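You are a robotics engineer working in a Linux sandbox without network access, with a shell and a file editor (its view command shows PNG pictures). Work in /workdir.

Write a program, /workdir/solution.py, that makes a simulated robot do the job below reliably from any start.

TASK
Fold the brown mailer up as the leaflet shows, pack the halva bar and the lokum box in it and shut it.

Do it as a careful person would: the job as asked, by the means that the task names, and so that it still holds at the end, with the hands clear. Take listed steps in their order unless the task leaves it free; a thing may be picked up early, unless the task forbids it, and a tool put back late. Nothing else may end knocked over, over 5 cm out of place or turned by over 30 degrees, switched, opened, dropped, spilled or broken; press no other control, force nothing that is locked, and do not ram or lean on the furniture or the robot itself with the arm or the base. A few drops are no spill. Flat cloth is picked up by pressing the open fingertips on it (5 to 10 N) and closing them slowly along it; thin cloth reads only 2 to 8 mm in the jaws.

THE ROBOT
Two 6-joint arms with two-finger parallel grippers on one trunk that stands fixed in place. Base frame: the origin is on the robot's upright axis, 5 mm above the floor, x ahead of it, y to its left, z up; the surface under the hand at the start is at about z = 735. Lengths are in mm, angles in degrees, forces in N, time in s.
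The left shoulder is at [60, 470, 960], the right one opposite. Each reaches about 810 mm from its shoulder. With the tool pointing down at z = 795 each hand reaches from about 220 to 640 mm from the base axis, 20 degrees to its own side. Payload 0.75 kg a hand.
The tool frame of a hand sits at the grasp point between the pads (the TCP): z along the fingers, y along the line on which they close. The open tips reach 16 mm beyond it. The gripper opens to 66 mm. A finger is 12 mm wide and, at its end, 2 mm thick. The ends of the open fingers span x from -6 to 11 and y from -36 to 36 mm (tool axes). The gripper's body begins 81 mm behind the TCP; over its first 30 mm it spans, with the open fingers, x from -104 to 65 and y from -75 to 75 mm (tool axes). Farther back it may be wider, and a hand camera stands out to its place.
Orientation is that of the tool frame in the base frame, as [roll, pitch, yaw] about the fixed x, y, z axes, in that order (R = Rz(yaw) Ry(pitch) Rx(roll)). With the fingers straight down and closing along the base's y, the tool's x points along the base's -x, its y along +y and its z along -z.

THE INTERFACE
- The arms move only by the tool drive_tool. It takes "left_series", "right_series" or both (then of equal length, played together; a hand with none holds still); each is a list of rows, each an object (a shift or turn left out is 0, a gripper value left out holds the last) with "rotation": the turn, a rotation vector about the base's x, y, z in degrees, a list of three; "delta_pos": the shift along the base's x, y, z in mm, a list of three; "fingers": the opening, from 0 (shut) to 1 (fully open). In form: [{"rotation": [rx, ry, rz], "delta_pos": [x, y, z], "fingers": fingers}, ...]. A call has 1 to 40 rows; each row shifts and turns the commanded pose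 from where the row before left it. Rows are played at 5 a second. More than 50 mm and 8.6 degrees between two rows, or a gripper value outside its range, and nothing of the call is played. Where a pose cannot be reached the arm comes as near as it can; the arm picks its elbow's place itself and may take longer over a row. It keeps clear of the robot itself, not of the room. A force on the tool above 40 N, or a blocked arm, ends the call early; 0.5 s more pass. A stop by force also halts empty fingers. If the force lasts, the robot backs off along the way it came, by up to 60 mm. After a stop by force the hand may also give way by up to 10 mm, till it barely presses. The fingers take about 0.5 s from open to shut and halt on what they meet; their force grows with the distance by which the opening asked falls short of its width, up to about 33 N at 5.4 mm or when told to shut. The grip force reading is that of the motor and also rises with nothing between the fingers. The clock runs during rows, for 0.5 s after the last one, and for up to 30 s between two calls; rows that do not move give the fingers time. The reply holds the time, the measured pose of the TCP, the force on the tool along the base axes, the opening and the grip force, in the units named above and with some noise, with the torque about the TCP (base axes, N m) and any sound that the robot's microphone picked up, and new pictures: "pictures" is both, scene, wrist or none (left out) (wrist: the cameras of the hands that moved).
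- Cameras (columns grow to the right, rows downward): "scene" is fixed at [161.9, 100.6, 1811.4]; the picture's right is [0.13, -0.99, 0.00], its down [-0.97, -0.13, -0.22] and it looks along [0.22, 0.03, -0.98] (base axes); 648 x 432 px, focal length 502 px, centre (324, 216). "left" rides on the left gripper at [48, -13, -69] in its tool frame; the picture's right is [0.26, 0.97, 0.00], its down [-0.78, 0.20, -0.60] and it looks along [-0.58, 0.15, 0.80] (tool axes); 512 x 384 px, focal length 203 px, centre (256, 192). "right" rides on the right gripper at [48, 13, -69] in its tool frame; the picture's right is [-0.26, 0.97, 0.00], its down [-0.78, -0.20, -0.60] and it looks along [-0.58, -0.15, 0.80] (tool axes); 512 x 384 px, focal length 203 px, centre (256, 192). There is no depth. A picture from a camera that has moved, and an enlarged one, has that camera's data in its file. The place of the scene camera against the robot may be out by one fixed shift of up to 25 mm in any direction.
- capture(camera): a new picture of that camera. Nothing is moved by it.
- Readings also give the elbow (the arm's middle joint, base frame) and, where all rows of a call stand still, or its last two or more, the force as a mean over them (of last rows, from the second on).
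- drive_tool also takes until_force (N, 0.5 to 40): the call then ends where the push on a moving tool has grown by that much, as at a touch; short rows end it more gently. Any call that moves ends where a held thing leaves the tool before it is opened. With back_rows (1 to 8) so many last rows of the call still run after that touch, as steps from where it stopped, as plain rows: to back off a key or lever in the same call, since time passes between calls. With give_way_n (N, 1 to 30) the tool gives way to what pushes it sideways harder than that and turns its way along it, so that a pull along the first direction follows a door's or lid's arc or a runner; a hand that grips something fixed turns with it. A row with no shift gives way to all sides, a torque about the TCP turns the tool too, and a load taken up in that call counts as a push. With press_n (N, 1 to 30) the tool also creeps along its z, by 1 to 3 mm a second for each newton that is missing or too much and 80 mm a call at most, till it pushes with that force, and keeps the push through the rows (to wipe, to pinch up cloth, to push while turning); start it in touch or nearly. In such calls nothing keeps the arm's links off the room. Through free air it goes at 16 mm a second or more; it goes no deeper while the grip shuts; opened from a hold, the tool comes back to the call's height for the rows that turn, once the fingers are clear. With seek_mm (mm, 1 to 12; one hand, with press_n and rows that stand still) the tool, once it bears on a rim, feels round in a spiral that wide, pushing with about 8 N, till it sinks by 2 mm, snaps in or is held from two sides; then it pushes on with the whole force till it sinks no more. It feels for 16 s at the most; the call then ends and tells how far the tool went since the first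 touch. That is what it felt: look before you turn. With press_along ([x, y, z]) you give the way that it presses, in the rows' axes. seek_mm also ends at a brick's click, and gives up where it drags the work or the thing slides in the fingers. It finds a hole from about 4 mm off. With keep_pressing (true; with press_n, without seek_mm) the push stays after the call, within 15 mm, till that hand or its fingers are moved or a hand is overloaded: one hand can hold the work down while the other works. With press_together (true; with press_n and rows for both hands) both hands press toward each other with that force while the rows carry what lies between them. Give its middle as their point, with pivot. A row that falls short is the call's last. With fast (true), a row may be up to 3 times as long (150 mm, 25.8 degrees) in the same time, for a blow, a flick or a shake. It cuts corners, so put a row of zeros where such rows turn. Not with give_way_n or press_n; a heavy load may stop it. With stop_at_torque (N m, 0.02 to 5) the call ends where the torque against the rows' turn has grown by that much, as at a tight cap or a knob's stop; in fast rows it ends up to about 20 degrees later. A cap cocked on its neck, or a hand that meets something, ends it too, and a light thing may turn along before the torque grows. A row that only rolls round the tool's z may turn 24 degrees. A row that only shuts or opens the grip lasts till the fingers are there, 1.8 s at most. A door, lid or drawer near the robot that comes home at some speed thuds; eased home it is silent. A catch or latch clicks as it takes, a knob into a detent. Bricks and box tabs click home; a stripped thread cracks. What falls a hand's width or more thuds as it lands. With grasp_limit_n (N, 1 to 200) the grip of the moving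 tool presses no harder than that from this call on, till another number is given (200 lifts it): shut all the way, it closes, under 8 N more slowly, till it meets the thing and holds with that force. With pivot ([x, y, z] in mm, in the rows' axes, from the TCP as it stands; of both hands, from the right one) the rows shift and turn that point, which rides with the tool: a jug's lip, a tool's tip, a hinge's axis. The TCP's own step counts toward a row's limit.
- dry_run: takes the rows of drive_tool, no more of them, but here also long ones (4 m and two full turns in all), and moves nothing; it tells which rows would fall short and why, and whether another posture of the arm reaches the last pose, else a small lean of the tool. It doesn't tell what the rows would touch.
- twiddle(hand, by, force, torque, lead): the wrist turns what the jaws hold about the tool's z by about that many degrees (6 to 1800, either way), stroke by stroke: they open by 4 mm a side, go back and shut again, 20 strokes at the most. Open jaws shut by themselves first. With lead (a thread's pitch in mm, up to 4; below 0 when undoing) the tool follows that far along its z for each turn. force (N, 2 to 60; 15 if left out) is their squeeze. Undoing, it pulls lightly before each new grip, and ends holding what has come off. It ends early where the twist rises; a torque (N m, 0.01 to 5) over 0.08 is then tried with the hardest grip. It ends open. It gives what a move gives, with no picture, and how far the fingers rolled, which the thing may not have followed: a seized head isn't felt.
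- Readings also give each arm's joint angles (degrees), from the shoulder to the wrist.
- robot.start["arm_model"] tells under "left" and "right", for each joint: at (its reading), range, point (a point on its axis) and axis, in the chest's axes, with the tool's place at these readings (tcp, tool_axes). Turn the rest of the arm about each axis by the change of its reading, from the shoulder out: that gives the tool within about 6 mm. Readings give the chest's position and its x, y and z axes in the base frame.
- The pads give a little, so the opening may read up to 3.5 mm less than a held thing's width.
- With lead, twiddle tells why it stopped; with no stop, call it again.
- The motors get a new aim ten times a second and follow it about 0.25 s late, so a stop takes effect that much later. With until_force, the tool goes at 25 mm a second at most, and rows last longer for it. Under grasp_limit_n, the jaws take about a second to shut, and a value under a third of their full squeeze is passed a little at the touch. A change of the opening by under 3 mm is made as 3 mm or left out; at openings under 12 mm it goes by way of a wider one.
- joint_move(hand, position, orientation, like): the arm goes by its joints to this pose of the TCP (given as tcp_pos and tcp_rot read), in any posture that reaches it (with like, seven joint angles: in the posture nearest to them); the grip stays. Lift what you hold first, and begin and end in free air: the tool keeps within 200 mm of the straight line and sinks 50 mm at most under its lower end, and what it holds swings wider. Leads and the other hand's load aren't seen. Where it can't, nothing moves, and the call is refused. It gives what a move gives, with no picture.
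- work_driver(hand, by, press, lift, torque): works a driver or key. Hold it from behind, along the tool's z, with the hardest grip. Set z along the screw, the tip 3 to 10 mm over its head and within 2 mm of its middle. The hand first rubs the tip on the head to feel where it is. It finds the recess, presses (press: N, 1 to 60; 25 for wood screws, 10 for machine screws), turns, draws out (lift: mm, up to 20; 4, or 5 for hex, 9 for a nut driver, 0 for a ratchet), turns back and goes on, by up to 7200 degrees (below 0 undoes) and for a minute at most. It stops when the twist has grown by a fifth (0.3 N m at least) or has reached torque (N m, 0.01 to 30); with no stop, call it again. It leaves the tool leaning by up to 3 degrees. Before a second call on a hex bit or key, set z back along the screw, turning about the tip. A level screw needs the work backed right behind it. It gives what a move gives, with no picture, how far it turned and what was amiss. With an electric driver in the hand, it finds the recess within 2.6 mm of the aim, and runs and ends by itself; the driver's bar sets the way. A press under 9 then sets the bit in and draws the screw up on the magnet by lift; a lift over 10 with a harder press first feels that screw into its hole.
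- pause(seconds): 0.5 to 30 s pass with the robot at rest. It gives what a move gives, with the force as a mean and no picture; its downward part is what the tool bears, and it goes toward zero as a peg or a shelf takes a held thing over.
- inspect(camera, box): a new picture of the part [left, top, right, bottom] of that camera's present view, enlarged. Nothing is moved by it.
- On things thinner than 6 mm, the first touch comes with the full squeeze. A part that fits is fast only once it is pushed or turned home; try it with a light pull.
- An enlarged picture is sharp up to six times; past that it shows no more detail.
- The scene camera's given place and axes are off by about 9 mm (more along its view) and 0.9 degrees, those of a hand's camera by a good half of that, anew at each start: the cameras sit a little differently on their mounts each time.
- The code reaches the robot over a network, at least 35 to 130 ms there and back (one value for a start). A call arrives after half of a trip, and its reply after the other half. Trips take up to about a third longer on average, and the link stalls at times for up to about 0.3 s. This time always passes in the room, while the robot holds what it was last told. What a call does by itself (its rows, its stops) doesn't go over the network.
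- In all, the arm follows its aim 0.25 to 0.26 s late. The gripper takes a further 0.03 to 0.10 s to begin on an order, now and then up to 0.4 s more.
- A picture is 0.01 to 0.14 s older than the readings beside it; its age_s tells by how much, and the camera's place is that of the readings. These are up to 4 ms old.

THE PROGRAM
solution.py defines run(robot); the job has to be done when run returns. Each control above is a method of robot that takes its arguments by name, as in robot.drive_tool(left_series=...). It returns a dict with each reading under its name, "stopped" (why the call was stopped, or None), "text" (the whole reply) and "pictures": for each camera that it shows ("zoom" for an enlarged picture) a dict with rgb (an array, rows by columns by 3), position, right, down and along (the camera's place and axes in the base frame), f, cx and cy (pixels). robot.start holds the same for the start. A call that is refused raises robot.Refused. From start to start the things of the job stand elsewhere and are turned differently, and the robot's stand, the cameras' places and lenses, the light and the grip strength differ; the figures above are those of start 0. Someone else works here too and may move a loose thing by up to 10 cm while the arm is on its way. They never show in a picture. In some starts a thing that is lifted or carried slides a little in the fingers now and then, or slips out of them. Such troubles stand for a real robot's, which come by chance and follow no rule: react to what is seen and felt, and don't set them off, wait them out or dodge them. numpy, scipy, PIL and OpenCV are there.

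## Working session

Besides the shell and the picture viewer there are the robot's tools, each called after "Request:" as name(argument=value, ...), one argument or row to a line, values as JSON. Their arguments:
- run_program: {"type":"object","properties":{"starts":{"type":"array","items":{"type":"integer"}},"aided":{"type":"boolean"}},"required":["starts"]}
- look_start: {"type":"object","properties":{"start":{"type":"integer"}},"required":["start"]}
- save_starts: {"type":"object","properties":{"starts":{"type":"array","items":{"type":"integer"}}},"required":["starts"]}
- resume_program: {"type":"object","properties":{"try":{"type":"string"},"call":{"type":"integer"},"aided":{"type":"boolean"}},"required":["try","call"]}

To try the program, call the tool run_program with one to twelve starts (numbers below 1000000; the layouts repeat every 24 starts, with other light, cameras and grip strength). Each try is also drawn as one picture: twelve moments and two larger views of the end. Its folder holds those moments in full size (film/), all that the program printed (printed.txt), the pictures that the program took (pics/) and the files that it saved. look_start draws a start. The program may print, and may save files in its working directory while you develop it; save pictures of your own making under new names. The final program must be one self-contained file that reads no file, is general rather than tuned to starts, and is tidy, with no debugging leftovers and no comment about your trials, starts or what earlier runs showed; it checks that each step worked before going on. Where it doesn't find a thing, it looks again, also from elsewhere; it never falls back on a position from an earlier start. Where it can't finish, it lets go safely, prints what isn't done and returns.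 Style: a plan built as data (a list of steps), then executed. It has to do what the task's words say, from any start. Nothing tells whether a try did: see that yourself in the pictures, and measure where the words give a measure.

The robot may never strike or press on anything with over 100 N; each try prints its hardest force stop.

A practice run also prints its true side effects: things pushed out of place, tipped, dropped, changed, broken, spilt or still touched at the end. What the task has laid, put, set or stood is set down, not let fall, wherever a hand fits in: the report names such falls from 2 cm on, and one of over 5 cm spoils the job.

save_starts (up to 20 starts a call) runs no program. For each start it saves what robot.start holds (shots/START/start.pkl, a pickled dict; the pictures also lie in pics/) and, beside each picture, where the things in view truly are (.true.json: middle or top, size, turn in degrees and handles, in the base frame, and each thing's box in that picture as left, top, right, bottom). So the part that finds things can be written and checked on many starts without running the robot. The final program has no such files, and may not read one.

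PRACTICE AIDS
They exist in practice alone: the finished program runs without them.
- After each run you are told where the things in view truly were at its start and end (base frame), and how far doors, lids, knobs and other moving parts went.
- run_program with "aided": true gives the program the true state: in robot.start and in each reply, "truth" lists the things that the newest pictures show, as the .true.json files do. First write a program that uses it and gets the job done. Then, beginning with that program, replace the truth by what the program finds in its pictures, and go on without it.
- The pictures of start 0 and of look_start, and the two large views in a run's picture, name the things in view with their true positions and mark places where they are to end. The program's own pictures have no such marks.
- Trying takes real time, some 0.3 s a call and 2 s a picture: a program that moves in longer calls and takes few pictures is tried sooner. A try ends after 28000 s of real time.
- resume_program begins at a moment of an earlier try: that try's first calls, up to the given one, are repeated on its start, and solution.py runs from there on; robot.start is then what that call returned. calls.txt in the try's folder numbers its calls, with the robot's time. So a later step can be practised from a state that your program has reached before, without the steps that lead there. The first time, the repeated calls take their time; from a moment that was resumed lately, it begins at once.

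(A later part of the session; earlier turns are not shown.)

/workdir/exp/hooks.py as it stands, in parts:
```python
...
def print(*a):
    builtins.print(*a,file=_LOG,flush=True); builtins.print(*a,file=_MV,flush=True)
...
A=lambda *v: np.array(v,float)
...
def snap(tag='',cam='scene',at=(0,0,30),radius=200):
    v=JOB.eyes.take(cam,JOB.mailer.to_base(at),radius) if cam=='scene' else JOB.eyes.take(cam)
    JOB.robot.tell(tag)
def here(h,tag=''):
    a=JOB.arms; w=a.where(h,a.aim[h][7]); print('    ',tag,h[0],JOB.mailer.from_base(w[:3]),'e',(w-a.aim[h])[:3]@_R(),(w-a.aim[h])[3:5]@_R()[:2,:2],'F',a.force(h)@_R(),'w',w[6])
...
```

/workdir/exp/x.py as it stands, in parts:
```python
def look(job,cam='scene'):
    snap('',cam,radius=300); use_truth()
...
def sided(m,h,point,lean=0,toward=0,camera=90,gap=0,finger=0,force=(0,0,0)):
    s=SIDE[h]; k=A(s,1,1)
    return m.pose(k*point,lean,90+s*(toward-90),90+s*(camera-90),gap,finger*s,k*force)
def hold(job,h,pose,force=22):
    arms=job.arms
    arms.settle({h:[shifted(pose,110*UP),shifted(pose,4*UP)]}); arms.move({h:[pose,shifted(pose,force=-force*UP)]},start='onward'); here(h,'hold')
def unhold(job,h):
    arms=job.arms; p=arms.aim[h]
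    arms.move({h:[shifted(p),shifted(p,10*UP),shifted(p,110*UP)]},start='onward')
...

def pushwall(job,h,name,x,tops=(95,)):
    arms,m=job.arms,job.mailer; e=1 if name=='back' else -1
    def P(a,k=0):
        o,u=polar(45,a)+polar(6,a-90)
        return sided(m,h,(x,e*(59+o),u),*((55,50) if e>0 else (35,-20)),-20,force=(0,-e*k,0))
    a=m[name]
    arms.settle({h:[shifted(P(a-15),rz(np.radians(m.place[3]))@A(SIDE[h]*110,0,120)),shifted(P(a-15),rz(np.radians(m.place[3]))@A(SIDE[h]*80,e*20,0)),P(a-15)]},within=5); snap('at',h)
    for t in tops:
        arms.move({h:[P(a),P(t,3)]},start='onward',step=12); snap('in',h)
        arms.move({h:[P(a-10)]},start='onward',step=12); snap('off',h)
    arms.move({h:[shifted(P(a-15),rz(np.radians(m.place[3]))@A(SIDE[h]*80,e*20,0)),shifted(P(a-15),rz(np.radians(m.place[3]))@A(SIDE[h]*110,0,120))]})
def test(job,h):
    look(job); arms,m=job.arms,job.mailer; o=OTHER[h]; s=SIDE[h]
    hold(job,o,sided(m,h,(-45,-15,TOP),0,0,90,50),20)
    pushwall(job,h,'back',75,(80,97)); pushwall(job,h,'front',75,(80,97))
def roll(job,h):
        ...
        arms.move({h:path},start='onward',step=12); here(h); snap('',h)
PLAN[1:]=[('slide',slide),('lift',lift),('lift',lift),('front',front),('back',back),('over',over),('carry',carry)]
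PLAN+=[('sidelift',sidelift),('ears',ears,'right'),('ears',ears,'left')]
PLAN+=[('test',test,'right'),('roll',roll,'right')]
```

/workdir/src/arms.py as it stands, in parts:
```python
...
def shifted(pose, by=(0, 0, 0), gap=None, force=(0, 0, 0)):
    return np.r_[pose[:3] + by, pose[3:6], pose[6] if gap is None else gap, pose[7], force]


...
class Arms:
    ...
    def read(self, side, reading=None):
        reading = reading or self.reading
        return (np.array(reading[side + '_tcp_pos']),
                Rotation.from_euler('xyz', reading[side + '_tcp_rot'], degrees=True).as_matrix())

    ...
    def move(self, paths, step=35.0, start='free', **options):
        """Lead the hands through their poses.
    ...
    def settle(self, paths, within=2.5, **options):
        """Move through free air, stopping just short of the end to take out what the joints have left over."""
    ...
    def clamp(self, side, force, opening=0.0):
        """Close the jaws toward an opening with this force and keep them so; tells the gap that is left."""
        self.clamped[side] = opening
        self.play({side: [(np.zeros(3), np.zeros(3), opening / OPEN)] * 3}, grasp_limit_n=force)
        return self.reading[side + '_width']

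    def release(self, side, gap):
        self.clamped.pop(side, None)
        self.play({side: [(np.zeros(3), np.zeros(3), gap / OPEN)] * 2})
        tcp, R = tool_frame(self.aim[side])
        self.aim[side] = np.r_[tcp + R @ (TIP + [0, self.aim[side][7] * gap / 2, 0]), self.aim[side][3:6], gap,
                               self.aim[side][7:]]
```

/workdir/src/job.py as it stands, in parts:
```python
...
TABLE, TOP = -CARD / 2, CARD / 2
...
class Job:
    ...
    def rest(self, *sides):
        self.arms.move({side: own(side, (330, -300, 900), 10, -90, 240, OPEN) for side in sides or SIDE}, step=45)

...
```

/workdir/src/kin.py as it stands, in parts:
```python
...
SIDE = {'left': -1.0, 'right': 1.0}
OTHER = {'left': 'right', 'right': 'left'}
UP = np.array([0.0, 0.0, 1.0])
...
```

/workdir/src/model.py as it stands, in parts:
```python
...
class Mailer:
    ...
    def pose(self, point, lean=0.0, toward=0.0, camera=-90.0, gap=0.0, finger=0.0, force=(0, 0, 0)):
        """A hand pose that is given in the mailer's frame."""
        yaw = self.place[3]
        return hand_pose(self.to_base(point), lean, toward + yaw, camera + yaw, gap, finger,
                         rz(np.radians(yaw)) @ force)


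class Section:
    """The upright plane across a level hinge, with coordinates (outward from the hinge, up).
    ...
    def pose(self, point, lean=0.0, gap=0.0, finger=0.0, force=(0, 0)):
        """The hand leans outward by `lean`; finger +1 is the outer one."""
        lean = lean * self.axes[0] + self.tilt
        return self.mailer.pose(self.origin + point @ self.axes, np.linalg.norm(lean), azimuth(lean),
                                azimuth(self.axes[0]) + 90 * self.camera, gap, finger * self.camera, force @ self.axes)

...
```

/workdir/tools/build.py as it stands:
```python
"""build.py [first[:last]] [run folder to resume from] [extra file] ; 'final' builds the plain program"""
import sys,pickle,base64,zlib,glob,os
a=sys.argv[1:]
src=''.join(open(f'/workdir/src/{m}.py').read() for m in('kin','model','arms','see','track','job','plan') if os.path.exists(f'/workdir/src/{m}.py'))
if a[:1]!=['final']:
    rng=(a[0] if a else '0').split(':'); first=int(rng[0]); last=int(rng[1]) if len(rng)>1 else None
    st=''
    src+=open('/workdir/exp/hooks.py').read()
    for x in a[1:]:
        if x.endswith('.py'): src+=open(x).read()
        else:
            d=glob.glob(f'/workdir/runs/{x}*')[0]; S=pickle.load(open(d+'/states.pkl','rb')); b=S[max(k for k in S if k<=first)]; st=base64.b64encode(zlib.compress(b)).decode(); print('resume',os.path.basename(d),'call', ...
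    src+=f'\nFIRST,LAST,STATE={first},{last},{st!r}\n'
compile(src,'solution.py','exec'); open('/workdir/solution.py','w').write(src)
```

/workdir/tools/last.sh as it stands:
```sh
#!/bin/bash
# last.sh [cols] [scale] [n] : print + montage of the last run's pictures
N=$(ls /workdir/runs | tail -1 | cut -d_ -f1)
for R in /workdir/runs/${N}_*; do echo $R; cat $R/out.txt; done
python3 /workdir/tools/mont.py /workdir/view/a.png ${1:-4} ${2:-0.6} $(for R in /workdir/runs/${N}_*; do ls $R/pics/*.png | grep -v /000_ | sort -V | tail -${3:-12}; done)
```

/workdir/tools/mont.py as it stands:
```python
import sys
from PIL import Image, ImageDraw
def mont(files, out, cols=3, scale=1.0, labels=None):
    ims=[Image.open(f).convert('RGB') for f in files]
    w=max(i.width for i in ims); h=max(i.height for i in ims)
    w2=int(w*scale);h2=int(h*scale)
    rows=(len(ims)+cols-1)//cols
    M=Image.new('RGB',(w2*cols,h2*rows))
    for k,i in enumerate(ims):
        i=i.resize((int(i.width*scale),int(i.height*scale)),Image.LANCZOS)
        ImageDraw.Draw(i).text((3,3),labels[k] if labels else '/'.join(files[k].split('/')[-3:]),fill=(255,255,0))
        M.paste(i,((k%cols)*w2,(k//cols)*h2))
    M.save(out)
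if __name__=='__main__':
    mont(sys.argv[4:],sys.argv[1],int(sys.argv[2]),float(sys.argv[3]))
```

Request:
resume_program(
  try="046_start22",
  call=238,
  aided=true,
)

```text
start 22: the program ran to its end; ended at 469 s after 8 calls; force stops 0; side effects: sweet box is still touched; picture: runs/047_start22/film.png
truly, at the start (base frame, mm): brown mailer middle [330.0, -123.0, 743.0], turned -112.0 degrees; halva bar middle [325.0, 365.0, 750.0], turned 23.0 degrees; brown mailer inside top [333.0, -125.0, 744.0], turned -112.0 degrees; lokum box middle [337.0, -503.0, 751.0], turned -94.0 degrees; brown mailer left outer wall middle [378.0, -4.0, 743.0], turned to -0.0 degrees (shut 90.0, open 0.0); brown mailer left wall top middle [391.0, 28.0, 743.0], turned to 0.0 degrees (shut 90.0, open 0.0); brown mailer left front ear middle [294.0, 22.0, 743.0], turned to -0.0 degrees (shut 90.0, open 0.0); brown mailer left inner wall middle [404.0, 59.0, 743.0], turned to 0.0 degrees (shut 90.0, open 0.0); brown mailer right lid wing middle [453.0, -292.0, 743.0], turned to 0.0 degrees (shut 90.0, open 0.0); brown mailer right back ear middle [365.0, -269.0, 743.0], turned to 0.0 degrees (shut 90.0, open 0.0); brown mailer left back ear middle [457.0, -44.0, 743.0], turned to 0.0 degrees (shut 90.0, open 0.0); brown mailer right outer wall middle [281.0, -242.0, 743.0], turned to -0.0 degrees (shut 90.0, open 0.0); brown mailer right wall top middle [268.0, -274.0, 743.0], turned to 0.0 degrees (shut 90.0, open 0.0); brown mailer lid middle [494.0, -190.0, 743.0], turned to -0.0 degrees (shut 90.0, open 0.0); brown mailer front wall middle [247.0, -89.0, 743.0], turned to 0.0 degrees (shut 90.0, open 0.0); brown mailer back wall middle [413.0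, -157.0, 743.0], turned to -0.0 degrees (shut 90.0, open 0.0)
truly, at the end (base frame, mm): brown mailer middle [358.0, -2.0, 743.0], turned -90.0 degrees; halva bar middle [325.0, 365.0, 750.0], turned 23.0 degrees; brown mailer inside top [362.0, -2.0, 744.0], turned -90.0 degrees; lokum box middle [337.0, -503.0, 751.0], turned -94.0 degrees; brown mailer front wall middle [286.0, -2.0, 770.0], turned to 63.5 degrees (shut 90.0, open 0.0); brown mailer left front ear middle [307.0, 102.0, 780.0], turned to 70.0 degrees (shut 90.0, open 0.0); brown mailer right lid wing middle [483.0, -110.0, 843.0], turned to 1.2 degrees (shut 90.0, open 0.0); brown mailer right back ear middle [414.0, -107.0, 780.0], turned to 65.2 degrees (shut 90.0, open 0.0); brown mailer left outer wall middle [357.0, 127.0, 743.0], turned to 0.0 degrees (shut 90.0, open 0.0); brown mailer left back ear middle [412.0, 104.0, 781.0], turned to 68.1 degrees (shut 90.0, open 0.0); brown mailer back wall middle [434.0, -1.0, 768.0], turned to 56.0 degrees (shut 90.0, open 0.0); brown mailer left wall top middle [357.0, 161.0, 743.0], turned to -0.0 degrees (shut 90.0, open 0.0); brown mailer right wall top middle [359.0, -164.0, 743.0], turned to -0.0 degrees (shut 90.0, open 0.0); brown mailer right outer wall middle [359.0, -131.0, 743.0], turned to 0.0 degrees (shut 90.0, open 0.0); brown mailer right inner wall middle [359.0, -195.0, 756.0], turned to 26.7 degrees (shut 90.0, open 0.0); brown mailer left inner wall middle [357.0, 192.0, 756.0], turned to 25.5 degrees (shut 90.0, open 0.0)
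truly, parts that move: brown mailer left outer wall turns from 90 (shut) to 0 (open) degrees: -0 at the start, -0 to -0 on the way, 0 at the end; brown mailer left wall top turns from 90 (shut) to 0 (open) degrees: 0 at the start, 0 to 0 on the way, -0 at the end; brown mailer left front ear turns from 90 (shut) to 0 (open) degrees: -0 at the start, -1 to 138.2 on the way, 70 at the end; brown mailer left inner wall turns from 90 (shut) to 0 (open) degrees: 0 at the start, 0 to 25.5 on the way, 25.5 at the end; brown mailer right lid wing turns from 90 (shut) to 0 (open) degrees: 0 at the start, 0 to 1.2 on the way, 1.2 at the end; brown mailer right back ear turns from 90 (shut) to 0 (open) degrees: 0 at the start, -2.6 to 129.9 on the way, 65.2 at the end; brown mailer left back ear turns from 90 (shut) to 0 (open) degrees: 0 at the start, -2.6 to 135.1 on the way, 68.1 at the end; brown mailer right outer wall turns from 90 (shut) to 0 (open) degrees: -0 at the start, -0 to -0 on the way, 0 at the end
```

```bash
cd /workdir; tools/last.sh 4 0.7 8
```

```text
/workdir/runs/047_start22
== 11 test (call 239, 454.9 s)
240   TRUE  [358.  -2. 743. -90.]  front=64 back=56 lid=2 flap=-39 LfEa=70 LbEa=68 LWi=1 LIn=26 RfEa=54 RbEa=65 RWi=1 RIn=27
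     hold l [-42.9 -14.1   1.7] e [2.1 0.9 0.2] [-0.  -0.2] F [-3.  -1.5 21. ] w 50.4
   ! 245 ['right hand out of reach, approached as far as the arm can: row 13 (row 13: joint 2 at its end (1 is at the shoulder); short by 24.0 mm and 0.0 degrees)']
FAILED Trouble('an arm could not reach its pose')
246   TRUE fail [358.  -2. 743. -90.]  front=64 back=56 lid=2 flap=-39 LfEa=70 LbEa=68 LWi=1 LIn=26 RfEa=54 RbEa=65 RWi=1 RIn=27
end 246 468.9
```

View /workdir/view/a.png

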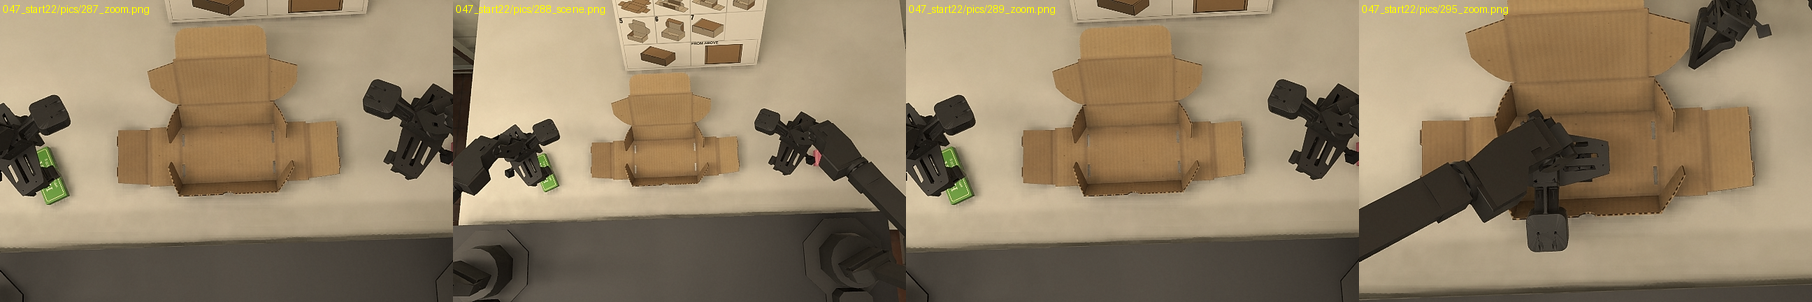

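```bash
cd /workdir; sed -i "s/^    pushwall(job,h,'back',75,(80,97)); pushwall/    pushwall/" exp/x.py; python3 tools/build.py 11:13 046 exp/x.py
```

```text
resume 046_start22 call 238
```

Request:
resume_program(
  try="046_start22",
  call=238,
  aided=true,
)

```text
start 22: the program ran to its end; ended at 468 s after 7 calls; force stops 0; side effects: sweet box is still touched; picture: runs/048_start22/film.png
truly, at the start (base frame, mm): brown mailer middle [330.0, -123.0, 743.0], turned -112.0 degrees; halva bar middle [325.0, 365.0, 750.0], turned 23.0 degrees; brown mailer inside top [333.0, -125.0, 744.0], turned -112.0 degrees; lokum box middle [337.0, -503.0, 751.0], turned -94.0 degrees; brown mailer left outer wall middle [378.0, -4.0, 743.0], turned to -0.0 degrees (shut 90.0, open 0.0); brown mailer left wall top middle [391.0, 28.0, 743.0], turned to 0.0 degrees (shut 90.0, open 0.0); brown mailer left front ear middle [294.0, 22.0, 743.0], turned to -0.0 degrees (shut 90.0, open 0.0); brown mailer left inner wall middle [404.0, 59.0, 743.0], turned to 0.0 degrees (shut 90.0, open 0.0); brown mailer right lid wing middle [453.0, -292.0, 743.0], turned to 0.0 degrees (shut 90.0, open 0.0); brown mailer right back ear middle [365.0, -269.0, 743.0], turned to 0.0 degrees (shut 90.0, open 0.0); brown mailer left back ear middle [457.0, -44.0, 743.0], turned to 0.0 degrees (shut 90.0, open 0.0); brown mailer right outer wall middle [281.0, -242.0, 743.0], turned to -0.0 degrees (shut 90.0, open 0.0); brown mailer right wall top middle [268.0, -274.0, 743.0], turned to 0.0 degrees (shut 90.0, open 0.0); brown mailer lid middle [494.0, -190.0, 743.0], turned to -0.0 degrees (shut 90.0, open 0.0); brown mailer front wall middle [247.0,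 -89.0, 743.0], turned to 0.0 degrees (shut 90.0, open 0.0); brown mailer back wall middle [413.0, -157.0, 743.0], turned to -0.0 degrees (shut 90.0, open 0.0)
truly, at the end (base frame, mm): brown mailer middle [358.0, -2.0, 743.0], turned -90.0 degrees; halva bar middle [325.0, 365.0, 750.0], turned 23.0 degrees; brown mailer inside top [362.0, -2.0, 744.0], turned -90.0 degrees; lokum box middle [337.0, -503.0, 751.0], turned -94.0 degrees; brown mailer left front ear middle [307.0, 102.0, 780.0], turned to 70.0 degrees (shut 90.0, open 0.0); brown mailer front wall middle [286.0, -2.0, 770.0], turned to 63.5 degrees (shut 90.0, open 0.0); brown mailer left outer wall middle [357.0, 127.0, 743.0], turned to 0.0 degrees (shut 90.0, open 0.0); brown mailer right front ear middle [306.0, -112.0, 778.0], turned to 53.5 degrees (shut 90.0, open 0.0); brown mailer left back ear middle [412.0, 104.0, 781.0], turned to 68.1 degrees (shut 90.0, open 0.0); brown mailer back wall middle [434.0, -1.0, 768.0], turned to 56.0 degrees (shut 90.0, open 0.0); brown mailer left wall top middle [357.0, 161.0, 743.0], turned to -0.0 degrees (shut 90.0, open 0.0); brown mailer right inner wall middle [359.0, -195.0, 756.0], turned to 26.7 degrees (shut 90.0, open 0.0); brown mailer right wall top middle [359.0, -164.0, 743.0], turned to -0.0 degrees (shut 90.0, open 0.0); brown mailer right outer wall middle [359.0, -131.0, 743.0], turned to 0.0 degrees (shut 90.0, open 0.0); brown mailer left inner wall middle [357.0, 192.0, 756.0], turned to 25.5 degrees (shut 90.0, open 0.0); brown mailer right back ear middle [414.0, -107.0, 780.0], turned to 65.2 degrees (shut 90.0, open 0.0)
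truly, parts that move: brown mailer left outer wall turns from 90 (shut) to 0 (open) degrees: -0 at the start, -0 to -0 on the way, 0 at the end; brown mailer left wall top turns from 90 (shut) to 0 (open) degrees: 0 at the start, 0 to 0 on the way, -0 at the end; brown mailer left front ear turns from 90 (shut) to 0 (open) degrees: -0 at the start, -0 to 70 on the way, 70 at the end; brown mailer left inner wall turns from 90 (shut) to 0 (open) degrees: 0 at the start, 0 to 25.5 on the way, 25.5 at the end; brown mailer right lid wing turns from 90 (shut) to 0 (open) degrees: 0 at the start, 0 to 1.2 on the way, 1.2 at the end; brown mailer right back ear turns from 90 (shut) to 0 (open) degrees: 0 at the start, 0 to 65.2 on the way, 65.2 at the end; brown mailer left back ear turns from 90 (shut) to 0 (open) degrees: 0 at the start, 0 to 68.1 on the way, 68.1 at the end; brown mailer right outer wall turns from 90 (shut) to 0 (open) degrees: -0 at the start, -0 to -0 on the way, 0 at the end
```

```bash
cd /workdir; tools/last.sh 4 0.7 8
```

```text
/workdir/runs/048_start22
== 11 test (call 239, 454.9 s)
240   TRUE  [358.  -2. 743. -90.]  front=64 back=56 lid=2 flap=-39 LfEa=70 LbEa=68 LWi=1 LIn=26 RfEa=54 RbEa=65 RWi=1 RIn=27
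     hold l [-45.5 -14.2   1.6] e [-0.5  0.8  0.1] [ 0.  -0.2] F [-5.7 -2.3 24.1] w 50.6
   ! 244 ["right hand out of reach, approached as far as the arm can: row 9 (row 9: the arm would meet the robot's body; short by 28.0 mm and 1.0 degrees)"]
FAILED Trouble('an arm could not reach its pose')
245   TRUE fail [358.  -2. 743. -90.]  front=64 back=56 lid=2 flap=-39 LfEa=70 LbEa=68 LWi=1 LIn=26 RfEa=54 RbEa=65 RWi=1 RIn=27
end 245 467.4
```

View /workdir/view/a.png

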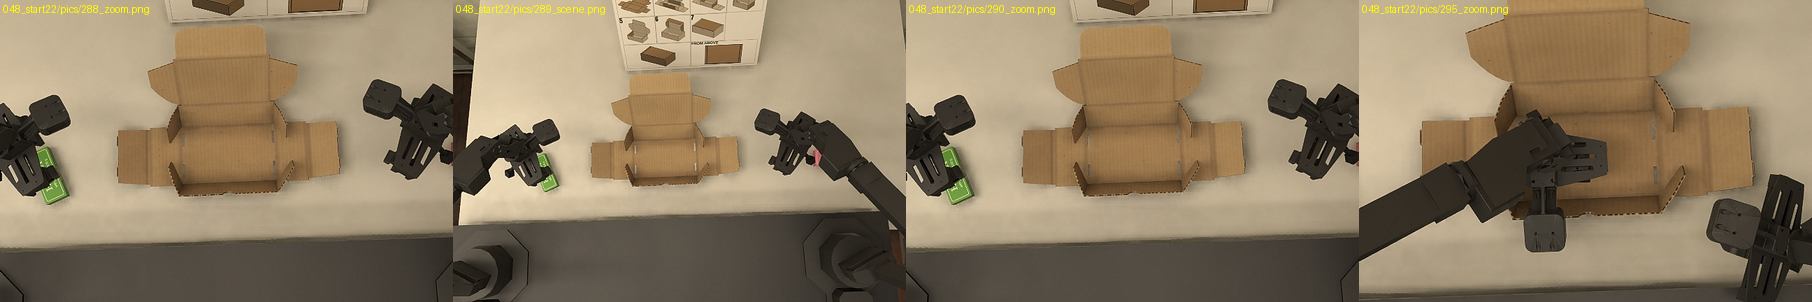

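```bash
cd /workdir; sed -i "/^    pushwall(job,h,'front'/d" exp/x.py; python3 tools/build.py 11:13 046 exp/x.py
```

```text
resume 046_start22 call 238
```

Request:
resume_program(
  try="046_start22",
  call=238,
  aided=true,
)

```text
start 22: the program ran to its end; ended at 479 s after 20 calls; force stops 1, the hardest at 41 N; side effects: sweet box is still touched; sweet box right inner is still touched; picture: runs/049_start22/film.png
truly, at the start (base frame, mm): brown mailer middle [330.0, -123.0, 743.0], turned -112.0 degrees; halva bar middle [325.0, 365.0, 750.0], turned 23.0 degrees; brown mailer inside top [333.0, -125.0, 744.0], turned -112.0 degrees; lokum box middle [337.0, -503.0, 751.0], turned -94.0 degrees; brown mailer left outer wall middle [378.0, -4.0, 743.0], turned to -0.0 degrees (shut 90.0, open 0.0); brown mailer left wall top middle [391.0, 28.0, 743.0], turned to 0.0 degrees (shut 90.0, open 0.0); brown mailer left front ear middle [294.0, 22.0, 743.0], turned to -0.0 degrees (shut 90.0, open 0.0); brown mailer left inner wall middle [404.0, 59.0, 743.0], turned to 0.0 degrees (shut 90.0, open 0.0); brown mailer right lid wing middle [453.0, -292.0, 743.0], turned to 0.0 degrees (shut 90.0, open 0.0); brown mailer right back ear middle [365.0, -269.0, 743.0], turned to 0.0 degrees (shut 90.0, open 0.0); brown mailer left back ear middle [457.0, -44.0, 743.0], turned to 0.0 degrees (shut 90.0, open 0.0); brown mailer right outer wall middle [281.0, -242.0, 743.0], turned to -0.0 degrees (shut 90.0, open 0.0); brown mailer right wall top middle [268.0, -274.0, 743.0], turned to 0.0 degrees (shut 90.0, open 0.0); brown mailer lid middle [494.0, -190.0, 743.0], turned to -0.0 degrees (shut 90.0, open 0.0); brown mailer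 front wall middle [247.0, -89.0, 743.0], turned to 0.0 degrees (shut 90.0, open 0.0); brown mailer back wall middle [413.0, -157.0, 743.0], turned to -0.0 degrees (shut 90.0, open 0.0)
truly, at the end (base frame, mm): brown mailer middle [361.0, 1.0, 743.0], turned -89.0 degrees; halva bar middle [325.0, 365.0, 750.0], turned 23.0 degrees; brown mailer inside top [365.0, 1.0, 744.0], turned -89.0 degrees; lokum box middle [337.0, -503.0, 751.0], turned -94.0 degrees; brown mailer right wall top middle [362.0, -82.0, 805.0], turned to 10.8 degrees (shut 90.0, open 0.0); brown mailer right inner wall middle [362.0, -55.0, 824.0], turned to 35.2 degrees (shut 90.0, open 0.0); brown mailer right outer wall middle [362.0, -91.0, 773.0], turned to 103.0 degrees (shut 90.0, open 0.0); brown mailer right front ear middle [308.0, -82.0, 779.0], turned to 119.9 degrees (shut 90.0, open 0.0); brown mailer left front ear middle [306.0, 104.0, 780.0], turned to 69.9 degrees (shut 90.0, open 0.0); brown mailer front wall middle [287.0, -1.0, 769.0], turned to 60.2 degrees (shut 90.0, open 0.0); brown mailer right back ear middle [418.0, -82.0, 780.0], turned to 114.7 degrees (shut 90.0, open 0.0); brown mailer left outer wall middle [358.0, 130.0, 743.0], turned to 0.1 degrees (shut 90.0, open 0.0); brown mailer left back ear middle [414.0, 107.0, 781.0], turned to 68.0 degrees (shut 90.0, open 0.0); brown mailer back wall middle [437.0, 2.0, 768.0], turned to 54.9 degrees (shut 90.0, open 0.0); brown mailer left wall top middle [357.0, 164.0, 743.0], turned to -0.0 degrees (shut 90.0, open 0.0); brown mailer right lid wing middle [489.0, -106.0, 842.0], turned to 1.2 degrees (shut 90.0, open 0.0)
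truly, parts that move: brown mailer left outer wall turns from 90 (shut) to 0 (open) degrees: -0 at the start, -0 to 0.1 on the way, 0.1 at the end; brown mailer left wall top turns from 90 (shut) to 0 (open) degrees: 0 at the start, 0 to 0 on the way, -0 at the end; brown mailer left front ear turns from 90 (shut) to 0 (open) degrees: -0 at the start, -0 to 70 on the way, 69.9 at the end; brown mailer left inner wall turns from 90 (shut) to 0 (open) degrees: 0 at the start, 0 to 25.5 on the way, 25.5 at the end; brown mailer right lid wing turns from 90 (shut) to 0 (open) degrees: 0 at the start, 0 to 1.2 on the way, 1.2 at the end; brown mailer right back ear turns from 90 (shut) to 0 (open) degrees: 0 at the start, 0 to 114.7 on the way, 114.7 at the end; brown mailer left back ear turns from 90 (shut) to 0 (open) degrees: 0 at the start, 0 to 68.1 on the way, 68 at the end; brown mailer right outer wall turns from 90 (shut) to 0 (open) degrees: -0 at the start, -0 to 103 on the way, 103 at the end
```

```bash
cd /workdir; tools/last.sh 3 0.9 6
```

```text
/workdir/runs/049_start22
== 11 test (call 239, 454.9 s)
240   TRUE  [358.  -2. 743. -90.]  front=64 back=56 lid=2 flap=-39 LfEa=70 LbEa=68 LWi=1 LIn=26 RfEa=54 RbEa=65 RWi=1 RIn=27
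     hold l [-45.7 -14.1   1.5] e [-0.7  0.9 -0. ] [ 0.  -0.1] F [-7.  -3.2 24.9] w 50.4
== 12 roll (call 243, 464.8 s)
244   TRUE  [358.  -2. 743. -90.]  front=64 back=56 lid=2 flap=-39 LfEa=70 LbEa=68 LWi=1 LIn=26 RfEa=54 RbEa=65 RWi=1 RIn=27
      r [190.9  -4.3   6.8] e [ 2.7  0.7 -0.2] [ 0.3 -0.1] F [ 3.7 -4.4  4.8] w 0.0
248   TRUE  [358.  -2. 743. -90.]  front=64 back=56 lid=2 flap=-39 LfEa=70 LbEa=68 LWi=1 LIn=26 RfEa=54 RbEa=65 RWi=1 ROu=3 RTo=5 RIn=38
      r [150.7  -3.   53.7] e [0.2 2.  1.3] [ 0.6 -0.1] F [ 1.1  5.9 -4.6] w 9.2
250   TRUE  [358.  -2. 743. -90.]  front=63 back=56 lid=2 flap=-39 LfEa=70 LbEa=68 LWi=1 LIn=26 RfEa=60 RbEa=65 RWi=1 ROu=41 RTo=7 RIn=39
      r [114.7  -8.   72.8] e [-2.6 -3.   1.3] [0.7 0.3] F [ 3.7  0.1 -4.4] w 25.1
252   TRUE  [358.  -2. 743. -90.]  front=63 back=56 lid=2 flap=-39 LfEa=70 LbEa=68 LWi=1 LIn=26 RfEa=81 RbEa=80 RWi=1 ROu=74 RTo=5 RIn=32
      r [75.9 -5.7 72.3] e [-1.3 -0.7  2.3] [ 0.8 -0.5] F [ 8.3 -4.4  4.7] w 32.2
254   TRUE  [358.  -2. 743. -90.]  front=63 back=56 lid=2 flap=-39 LfEa=70 LbEa=68 LWi=1 LIn=26 RfEa=117 RbEa=110 RWi=1 ROu=101 RTo=9 RIn=37
      r [71.2 -2.5 71.9] e [8.  2.5 5.9] [1.1 0.3] F [ 26.8 -13.9  22.9] w 39.6
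256   TRUE  [360.   0. 743. -89.]  front=61 back=56 lid=2 flap=-39 LfEa=70 LbEa=68 LWi=1 LIn=26 RfEa=121 RbEa=115 RWi=1 ROu=103 RTo=11 RIn=35
   ! 257 ['stopped in row 3 (right hand): the force on the tool passed its limit at 41 N (the readings are from after the stop); the commanded pose is now the measured one']
FAILED Trouble('stopped in row 3 (right hand): the force on the tool passed its limit at 41 N (the readings are from after the stop); the commanded pose is now the measured one')
258   TRUE fail [361.   1. 743. -89.]  front=60 back=55 lid=2 flap=-39 LfEa=70 LbEa=68 LWi=1 LIn=26 RfEa=120 RbEa=115 RWi=1 ROu=103 RTo=11 RIn=35
end 258 479.1
```

View /workdir/view/a.png

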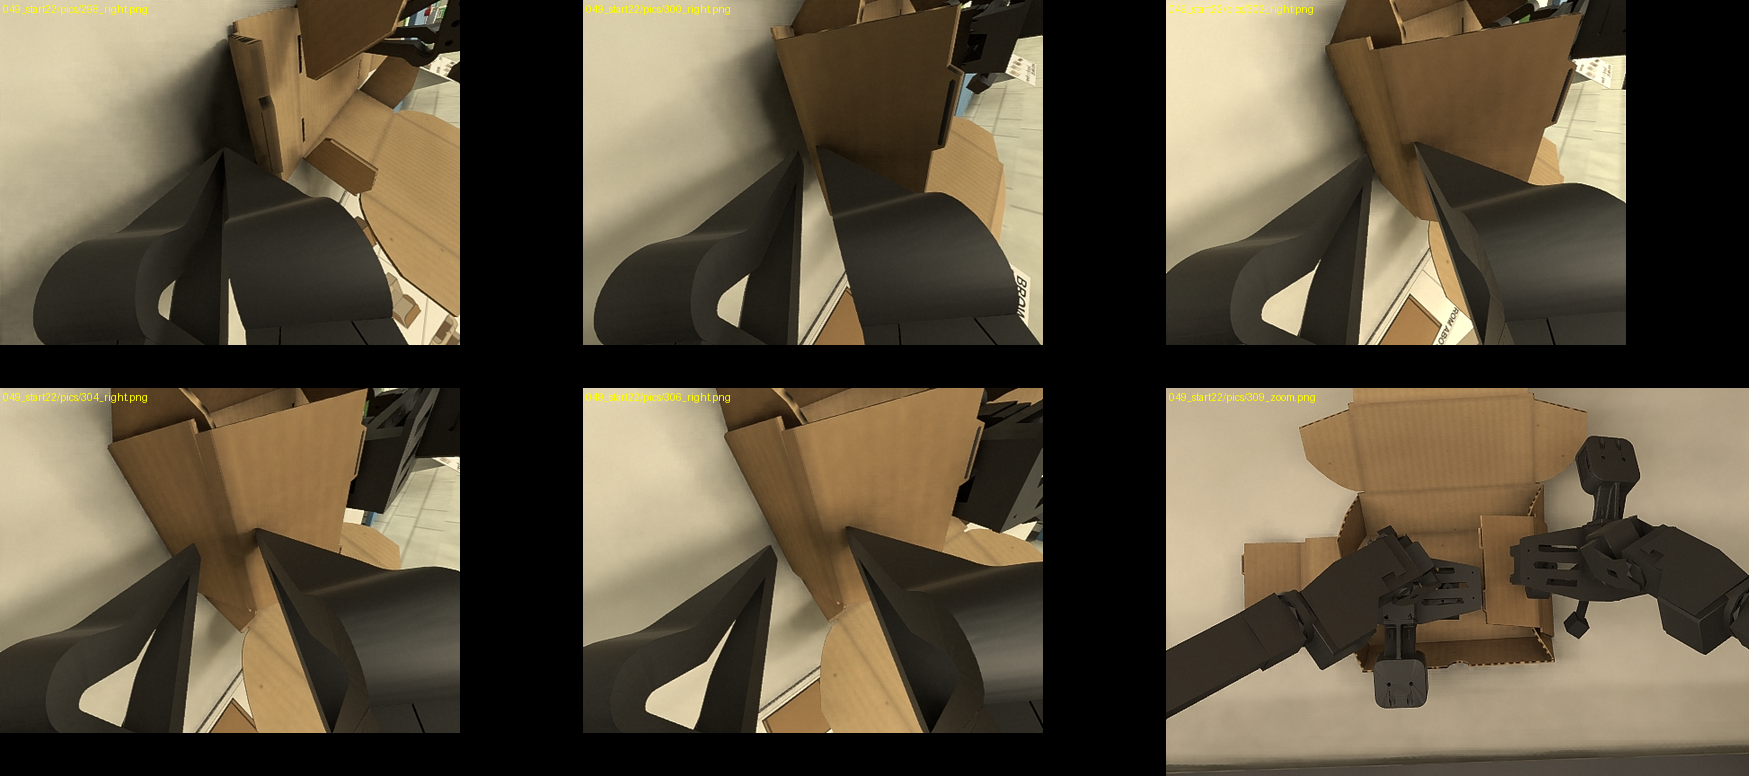

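```bash
cd /workdir; python3 - <<'E'
s=open('exp/x.py').read()
i=s.index('def pushwall'); j=s.index('PLAN[1:]')
s=s[:i]+'''
def W(m,h,p,l,g,t=0,f=(0,0)): return Section(m,h+' outer',-SIDE[h],-3,t).pose(A(*p),l,g,-1,f)
def roll(job,h):
    look(job); arms,m=job.arms,job.mailer; o=OTHER[h]; s=SIDE[h]
    hold(job,o,sided(m,h,(-38,-5,TOP+1.5),20,180,0,60),20)
    P=lambda *a: W(m,h,*a)
    arms.settle({h:[P((140,90),48,0),P((135,8),48,0)]})
    for path in ([P((112,8),48,0),P((85,56),48,0),P((50,89),45,10,-3,(-1,0))],[P((4,100),40,35,-5,(-1,0)),P((-35,91),35,55,-5,(-1,-2))],[P((-46,69),22,54,-6,(0,-3))],[P((-42,46),8,46,-8,(0,-3))],[P((-28,29),0,31,-10,(0,-3))]):
        arms.move({h:path},start='onward',step=15); here(h); snap('',h)
def upright(job,h):
    arms,m=job.arms,job.mailer; o=OTHER[h]
    unhold(job,o)
    def E(z,g=66,f=0,x=75,l=62): return sided(m,o,(x,0,z),l,0,0,g,force=(0,0,-f))
    arms.move({o:sided(m,o,(170,-10,150),20,0,180,60)}); arms.move({o:E(150,x=190,l=30)})
    arms.settle({o:[E(100),E(72)]}); snap('over',o)
    for p in (E(58,66,4),E(50,45,6),E(44,22,8)):
        arms.move({o:p},start='onward',step=8); here(o); snap('',o)
def home(job,h):
    arms,m=job.arms,job.mailer; o=OTHER[h]; P=lambda *a: W(m,h,*a)
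    for path in ([P((-18,22),0,21,-10,(0,-3))],[P((-10,19),0,12,-10,(0,-3))]):
        arms.move({h:path},start='onward',step=6); here(h); snap('',h)
    print(arms.clamp(h,15)); snap('',o)
    arms.release(h,30); snap('',o)
    arms.move({h:P((-18,110),0,30,-10),o:shifted(arms.aim[o],80*UP)},start='onward'); job.rest(); look(job)
'''+s[j:].replace("PLAN+=[('test',test,'right'),('roll',roll,'right')]","PLAN+=[('roll',roll,'right'),('upright',upright,'right'),('home',home,'right')]")
open('exp/x.py','w').write(s)
E
python3 tools/build.py 11:14 046 exp/x.py
```

```text
resume 046_start22 call 238
```

Request:
resume_program(
  try="046_start22",
  call=238,
  aided=true,
)

```text
start 22: the program ran to its end; ended at 524 s after 40 calls; force stops 0; side effects: none; picture: runs/050_start22/film.png
truly, at the start (base frame, mm): brown mailer middle [330.0, -123.0, 743.0], turned -112.0 degrees; halva bar middle [325.0, 365.0, 750.0], turned 23.0 degrees; brown mailer inside top [333.0, -125.0, 744.0], turned -112.0 degrees; lokum box middle [337.0, -503.0, 751.0], turned -94.0 degrees; brown mailer left outer wall middle [378.0, -4.0, 743.0], turned to -0.0 degrees (shut 90.0, open 0.0); brown mailer left wall top middle [391.0, 28.0, 743.0], turned to 0.0 degrees (shut 90.0, open 0.0); brown mailer left front ear middle [294.0, 22.0, 743.0], turned to -0.0 degrees (shut 90.0, open 0.0); brown mailer left inner wall middle [404.0, 59.0, 743.0], turned to 0.0 degrees (shut 90.0, open 0.0); brown mailer right lid wing middle [453.0, -292.0, 743.0], turned to 0.0 degrees (shut 90.0, open 0.0); brown mailer right back ear middle [365.0, -269.0, 743.0], turned to 0.0 degrees (shut 90.0, open 0.0); brown mailer left back ear middle [457.0, -44.0, 743.0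], turned to 0.0 degrees (shut 90.0, open 0.0); brown mailer right outer wall middle [281.0, -242.0, 743.0], turned to -0.0 degrees (shut 90.0, open 0.0); brown mailer right wall top middle [268.0, -274.0, 743.0], turned to 0.0 degrees (shut 90.0, open 0.0); brown mailer lid middle [494.0, -190.0, 743.0], turned to -0.0 degrees (shut 90.0, open 0.0); brown mailer front wall middle [247.0, -89.0, 743.0], turned to 0.0 degrees (shut 90.0, open 0.0); brown mailer back wall middle [413.0, -157.0, 743.0], turned to -0.0 degrees (shut 90.0, open 0.0)
truly, at the end (base frame, mm): brown mailer middle [357.0, 2.0, 743.0], turned -92.0 degrees; halva bar middle [325.0, 365.0, 750.0], turned 23.0 degrees; brown mailer inside top [361.0, 2.0, 744.0], turned -92.0 degrees; lokum box middle [337.0, -503.0, 751.0], turned -94.0 degrees; brown mailer left inner wall middle [365.0, 195.0, 756.0], turned to 25.1 degrees (shut 90.0, open 0.0); brown mailer right inner wall middle [352.0, -124.0, 823.0], turned to 65.0 degrees (shut 90.0, open 0.0); brown mailer right wall top middle [351.0, -136.0, 794.0], turned to 1.4 degrees (shut 90.0, open 0.0); brown mailer left wall top middle [364.0, 164.0, 743.0], turned to -0.1 degrees (shut 90.0, open 0.0); brown mailer right outer wall middle [352.0, -115.0, 767.0], turned to 52.1 degrees (shut 90.0, open 0.0); brown mailer right lid wing middle [467.0, -113.0, 848.0], turned to 1.1 degrees (shut 90.0, open 0.0); brown mailer left front ear middle [315.0, 108.0, 779.0], turned to 69.8 degrees (shut 90.0, open 0.0); brown mailer left outer wall middle [363.0, 131.0, 743.0], turned to 0.3 degrees (shut 90.0, open 0.0); brown mailer right front ear middle [306.0, -99.0, 779.0], turned to 71.5 degrees (shut 90.0, open 0.0); brown mailer left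 lid wing middle [477.0, 106.0, 848.0], turned to 0.7 degrees (shut 90.0, open 0.0); brown mailer right back ear middle [404.0, -105.0, 780.0], turned to 67.3 degrees (shut 90.0, open 0.0); brown mailer left back ear middle [413.0, 104.0, 780.0], turned to 67.8 degrees (shut 90.0, open 0.0)
truly, parts that move: brown mailer left outer wall turns from 90 (shut) to 0 (open) degrees: -0 at the start, -0 to 4.8 on the way, 0.3 at the end; brown mailer left wall top turns from 90 (shut) to 0 (open) degrees: 0 at the start, -0.1 to 0 on the way, -0.1 at the end; brown mailer left front ear turns from 90 (shut) to 0 (open) degrees: -0 at the start, -0 to 78.9 on the way, 69.8 at the end; brown mailer left inner wall turns from 90 (shut) to 0 (open) degrees: 0 at the start, 0 to 25.5 on the way, 25.1 at the end; brown mailer right lid wing turns from 90 (shut) to 0 (open) degrees: 0 at the start, 0 to 1.2 on the way, 1.1 at the end; brown mailer right back ear turns from 90 (shut) to 0 (open) degrees: 0 at the start, 0 to 99.2 on the way, 67.3 at the end; brown mailer left back ear turns from 90 (shut) to 0 (open) degrees: 0 at the start, 0 to 68.1 on the way, 67.8 at the end; brown mailer right outer wall turns from 90 (shut) to 0 (open) degrees: -0 at the start, -0 to 95.1 on the way, 52.1 at the end
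```

```bash
cd /workdir; tools/last.sh 4 0.7 14
```

```text
/workdir/runs/050_start22
== 11 roll (call 239, 454.9 s)
240   TRUE  [358.  -2. 743. -90.]  front=64 back=56 lid=2 flap=-39 LfEa=70 LbEa=68 LWi=1 LIn=26 RfEa=54 RbEa=65 RWi=1 RIn=27
     hold l [-38.2  -3.5   3. ] e [-0.2  1.5  0. ] [ 0.2 -0.3] F [-0.6  0.7 23. ] w 59.5
      r [148.6  -4.2  87. ] e [ 0.4 -1.2 -2. ] [0.1 0.2] F [ 1.2  0.2 -5.4] w 10.1
247   TRUE  [358.  -1. 743. -90.]  front=64 back=56 lid=2 flap=-39 LfEa=70 LbEa=68 LWi=1 LIn=26 RfEa=59 RbEa=65 RWi=1 ROu=40 RTo=8 RIn=44
      r [63.5 -3.4 88.6] e [ 0.3 -0.4 -2.4] [0.6 0. ] F [ 5.  -2.6  4.5] w 54.7
249   TRUE  [358.  -1. 743. -90.]  front=63 back=56 lid=2 flap=-39 LfEa=70 LbEa=68 LWi=1 LIn=26 RfEa=85 RbEa=84 RWi=1 ROu=82 RTo=12 RIn=60
      r [51.6 -3.5 68.6] e [-0.6 -0.5 -0.4] [0.7 0. ] F [ 6.  -2.6  6.6] w 54.9
251   TRUE  [358.  -1. 743. -90.]  front=63 back=56 lid=2 flap=-39 LfEa=70 LbEa=68 LWi=1 LIn=26 RfEa=89 RbEa=90 RWi=1 ROu=88 RTo=9 RIn=83
      r [44.3 -3.4 62. ] e [-11.9  -0.4  16. ] [ 2.3 -0.9] F [ 9.1 -5.5 19.6] w 50.3
253   TRUE  [358.  -1. 743. -90.]  front=64 back=58 lid=2 flap=-39 LfEa=70 LbEa=68 LWi=1 LIn=26 RfEa=100 RbEa=98 RWi=1 ROu=95 RTo=7 RIn=86
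      r [44.7 -3.  59.1] e [-25.5  -0.   30.1] [ 3.7 -1.3] F [ 15.2 -10.8  32.8] w 48.8
255   TRUE  [358.  -1. 743. -90.]  front=64 back=59 lid=2 flap=-39 LfEa=70 LbEa=68 LWi=1 LIn=26 RfEa=101 RbEa=99 RWi=1 ROu=95 RTo=8 RIn=88
== 12 upright (call 255, 483.2 s)
261   TRUE over [359.   0. 743. -90.]  front=64 back=62 lid=2 flap=-39 LfEa=70 LbEa=68 LWi=1 LIn=26 RfEa=92 RbEa=92 RWi=1 ROu=91 RTo=7 RIn=110
      l [-74.1  -0.9  59.1] e [ 0.9 -0.9  1.1] [-0.5  0.4] F [-5.2 -4.6  9.4] w 65.8
263   TRUE  [359.   0. 743. -90.]  front=64 back=62 lid=2 flap=-39 LfEa=73 LbEa=68 LWi=1 LIn=26 RfEa=92 RbEa=92 RWi=1 ROu=91 RTo=7 RIn=110
      l [-69.8  -2.4  58.3] e [ 5.2 -2.4  8.3] [-1.   0.6] F [-4.9 -4.1 15.4] w 45.5
265   TRUE  [359.   0. 743. -90.]  front=64 back=62 lid=2 flap=-39 LfEa=75 LbEa=68 LWi=1 LIn=26 RfEa=92 RbEa=92 RWi=1 ROu=91 RTo=7 RIn=110
      l [-64.5  -7.6  57.9] e [10.5 -7.6 13.9] [-1.9  1.4] F [-5.3 -8.5 23.3] w 23.1
267   TRUE  [359.   0. 743. -90.]  front=64 back=62 lid=2 flap=-39 LfEa=79 LbEa=68 LWi=1 LIn=26 RfEa=93 RbEa=93 RWi=1 ROu=91 RTo=7 RIn=110
== 13 home (call 267, 504.0 s)
      r [52.8 -2.1 45.9] e [-27.4   0.9  23.9] [ 2.8 -1.5] F [-0.4 -2.  31.7] w 43.4
269   TRUE  [359.   0. 743. -90.]  front=65 back=63 lid=2 flap=-39 LfEa=79 LbEa=68 LWi=1 LIn=26 RfEa=93 RbEa=93 RWi=1 ROu=92 RTo=8 RIn=110
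      r [53.1 -2.1 45.7] e [-35.1   0.9  26.7] [ 3.6 -1.9] F [-3.2 -1.9 33. ] w 43.4
271   TRUE  [359.   0. 743. -90.]  front=65 back=63 lid=2 flap=-39 LfEa=79 LbEa=68 LWi=1 LIn=26 RfEa=93 RbEa=93 RWi=1 ROu=92 RTo=9 RIn=109
43.3
273   TRUE  [359.   0. 743. -90.]  front=67 back=63 lid=2 flap=-39 LfEa=78 LbEa=68 LWi=1 LIn=26 RfEa=93 RbEa=93 RWi=1 ROu=92 RTo=10 RIn=109
275   TRUE  [359.   0. 743. -90.]  front=68 back=64 lid=2 flap=-39 LfEa=77 LbEa=68 LWi=1 LIn=26 RfEa=94 RbEa=94 RWi=1 ROu=92 RTo=12 RIn=107
278   TRUE  [357.   2. 743. -92.]  front=68 back=64 lid=2 flap=-39 LfEa=70 LbEa=68 LWi=1 LIn=25 RfEa=72 RbEa=67 RWi=1 ROu=52 RTo=1 RIn=65
end 278 523.9
```

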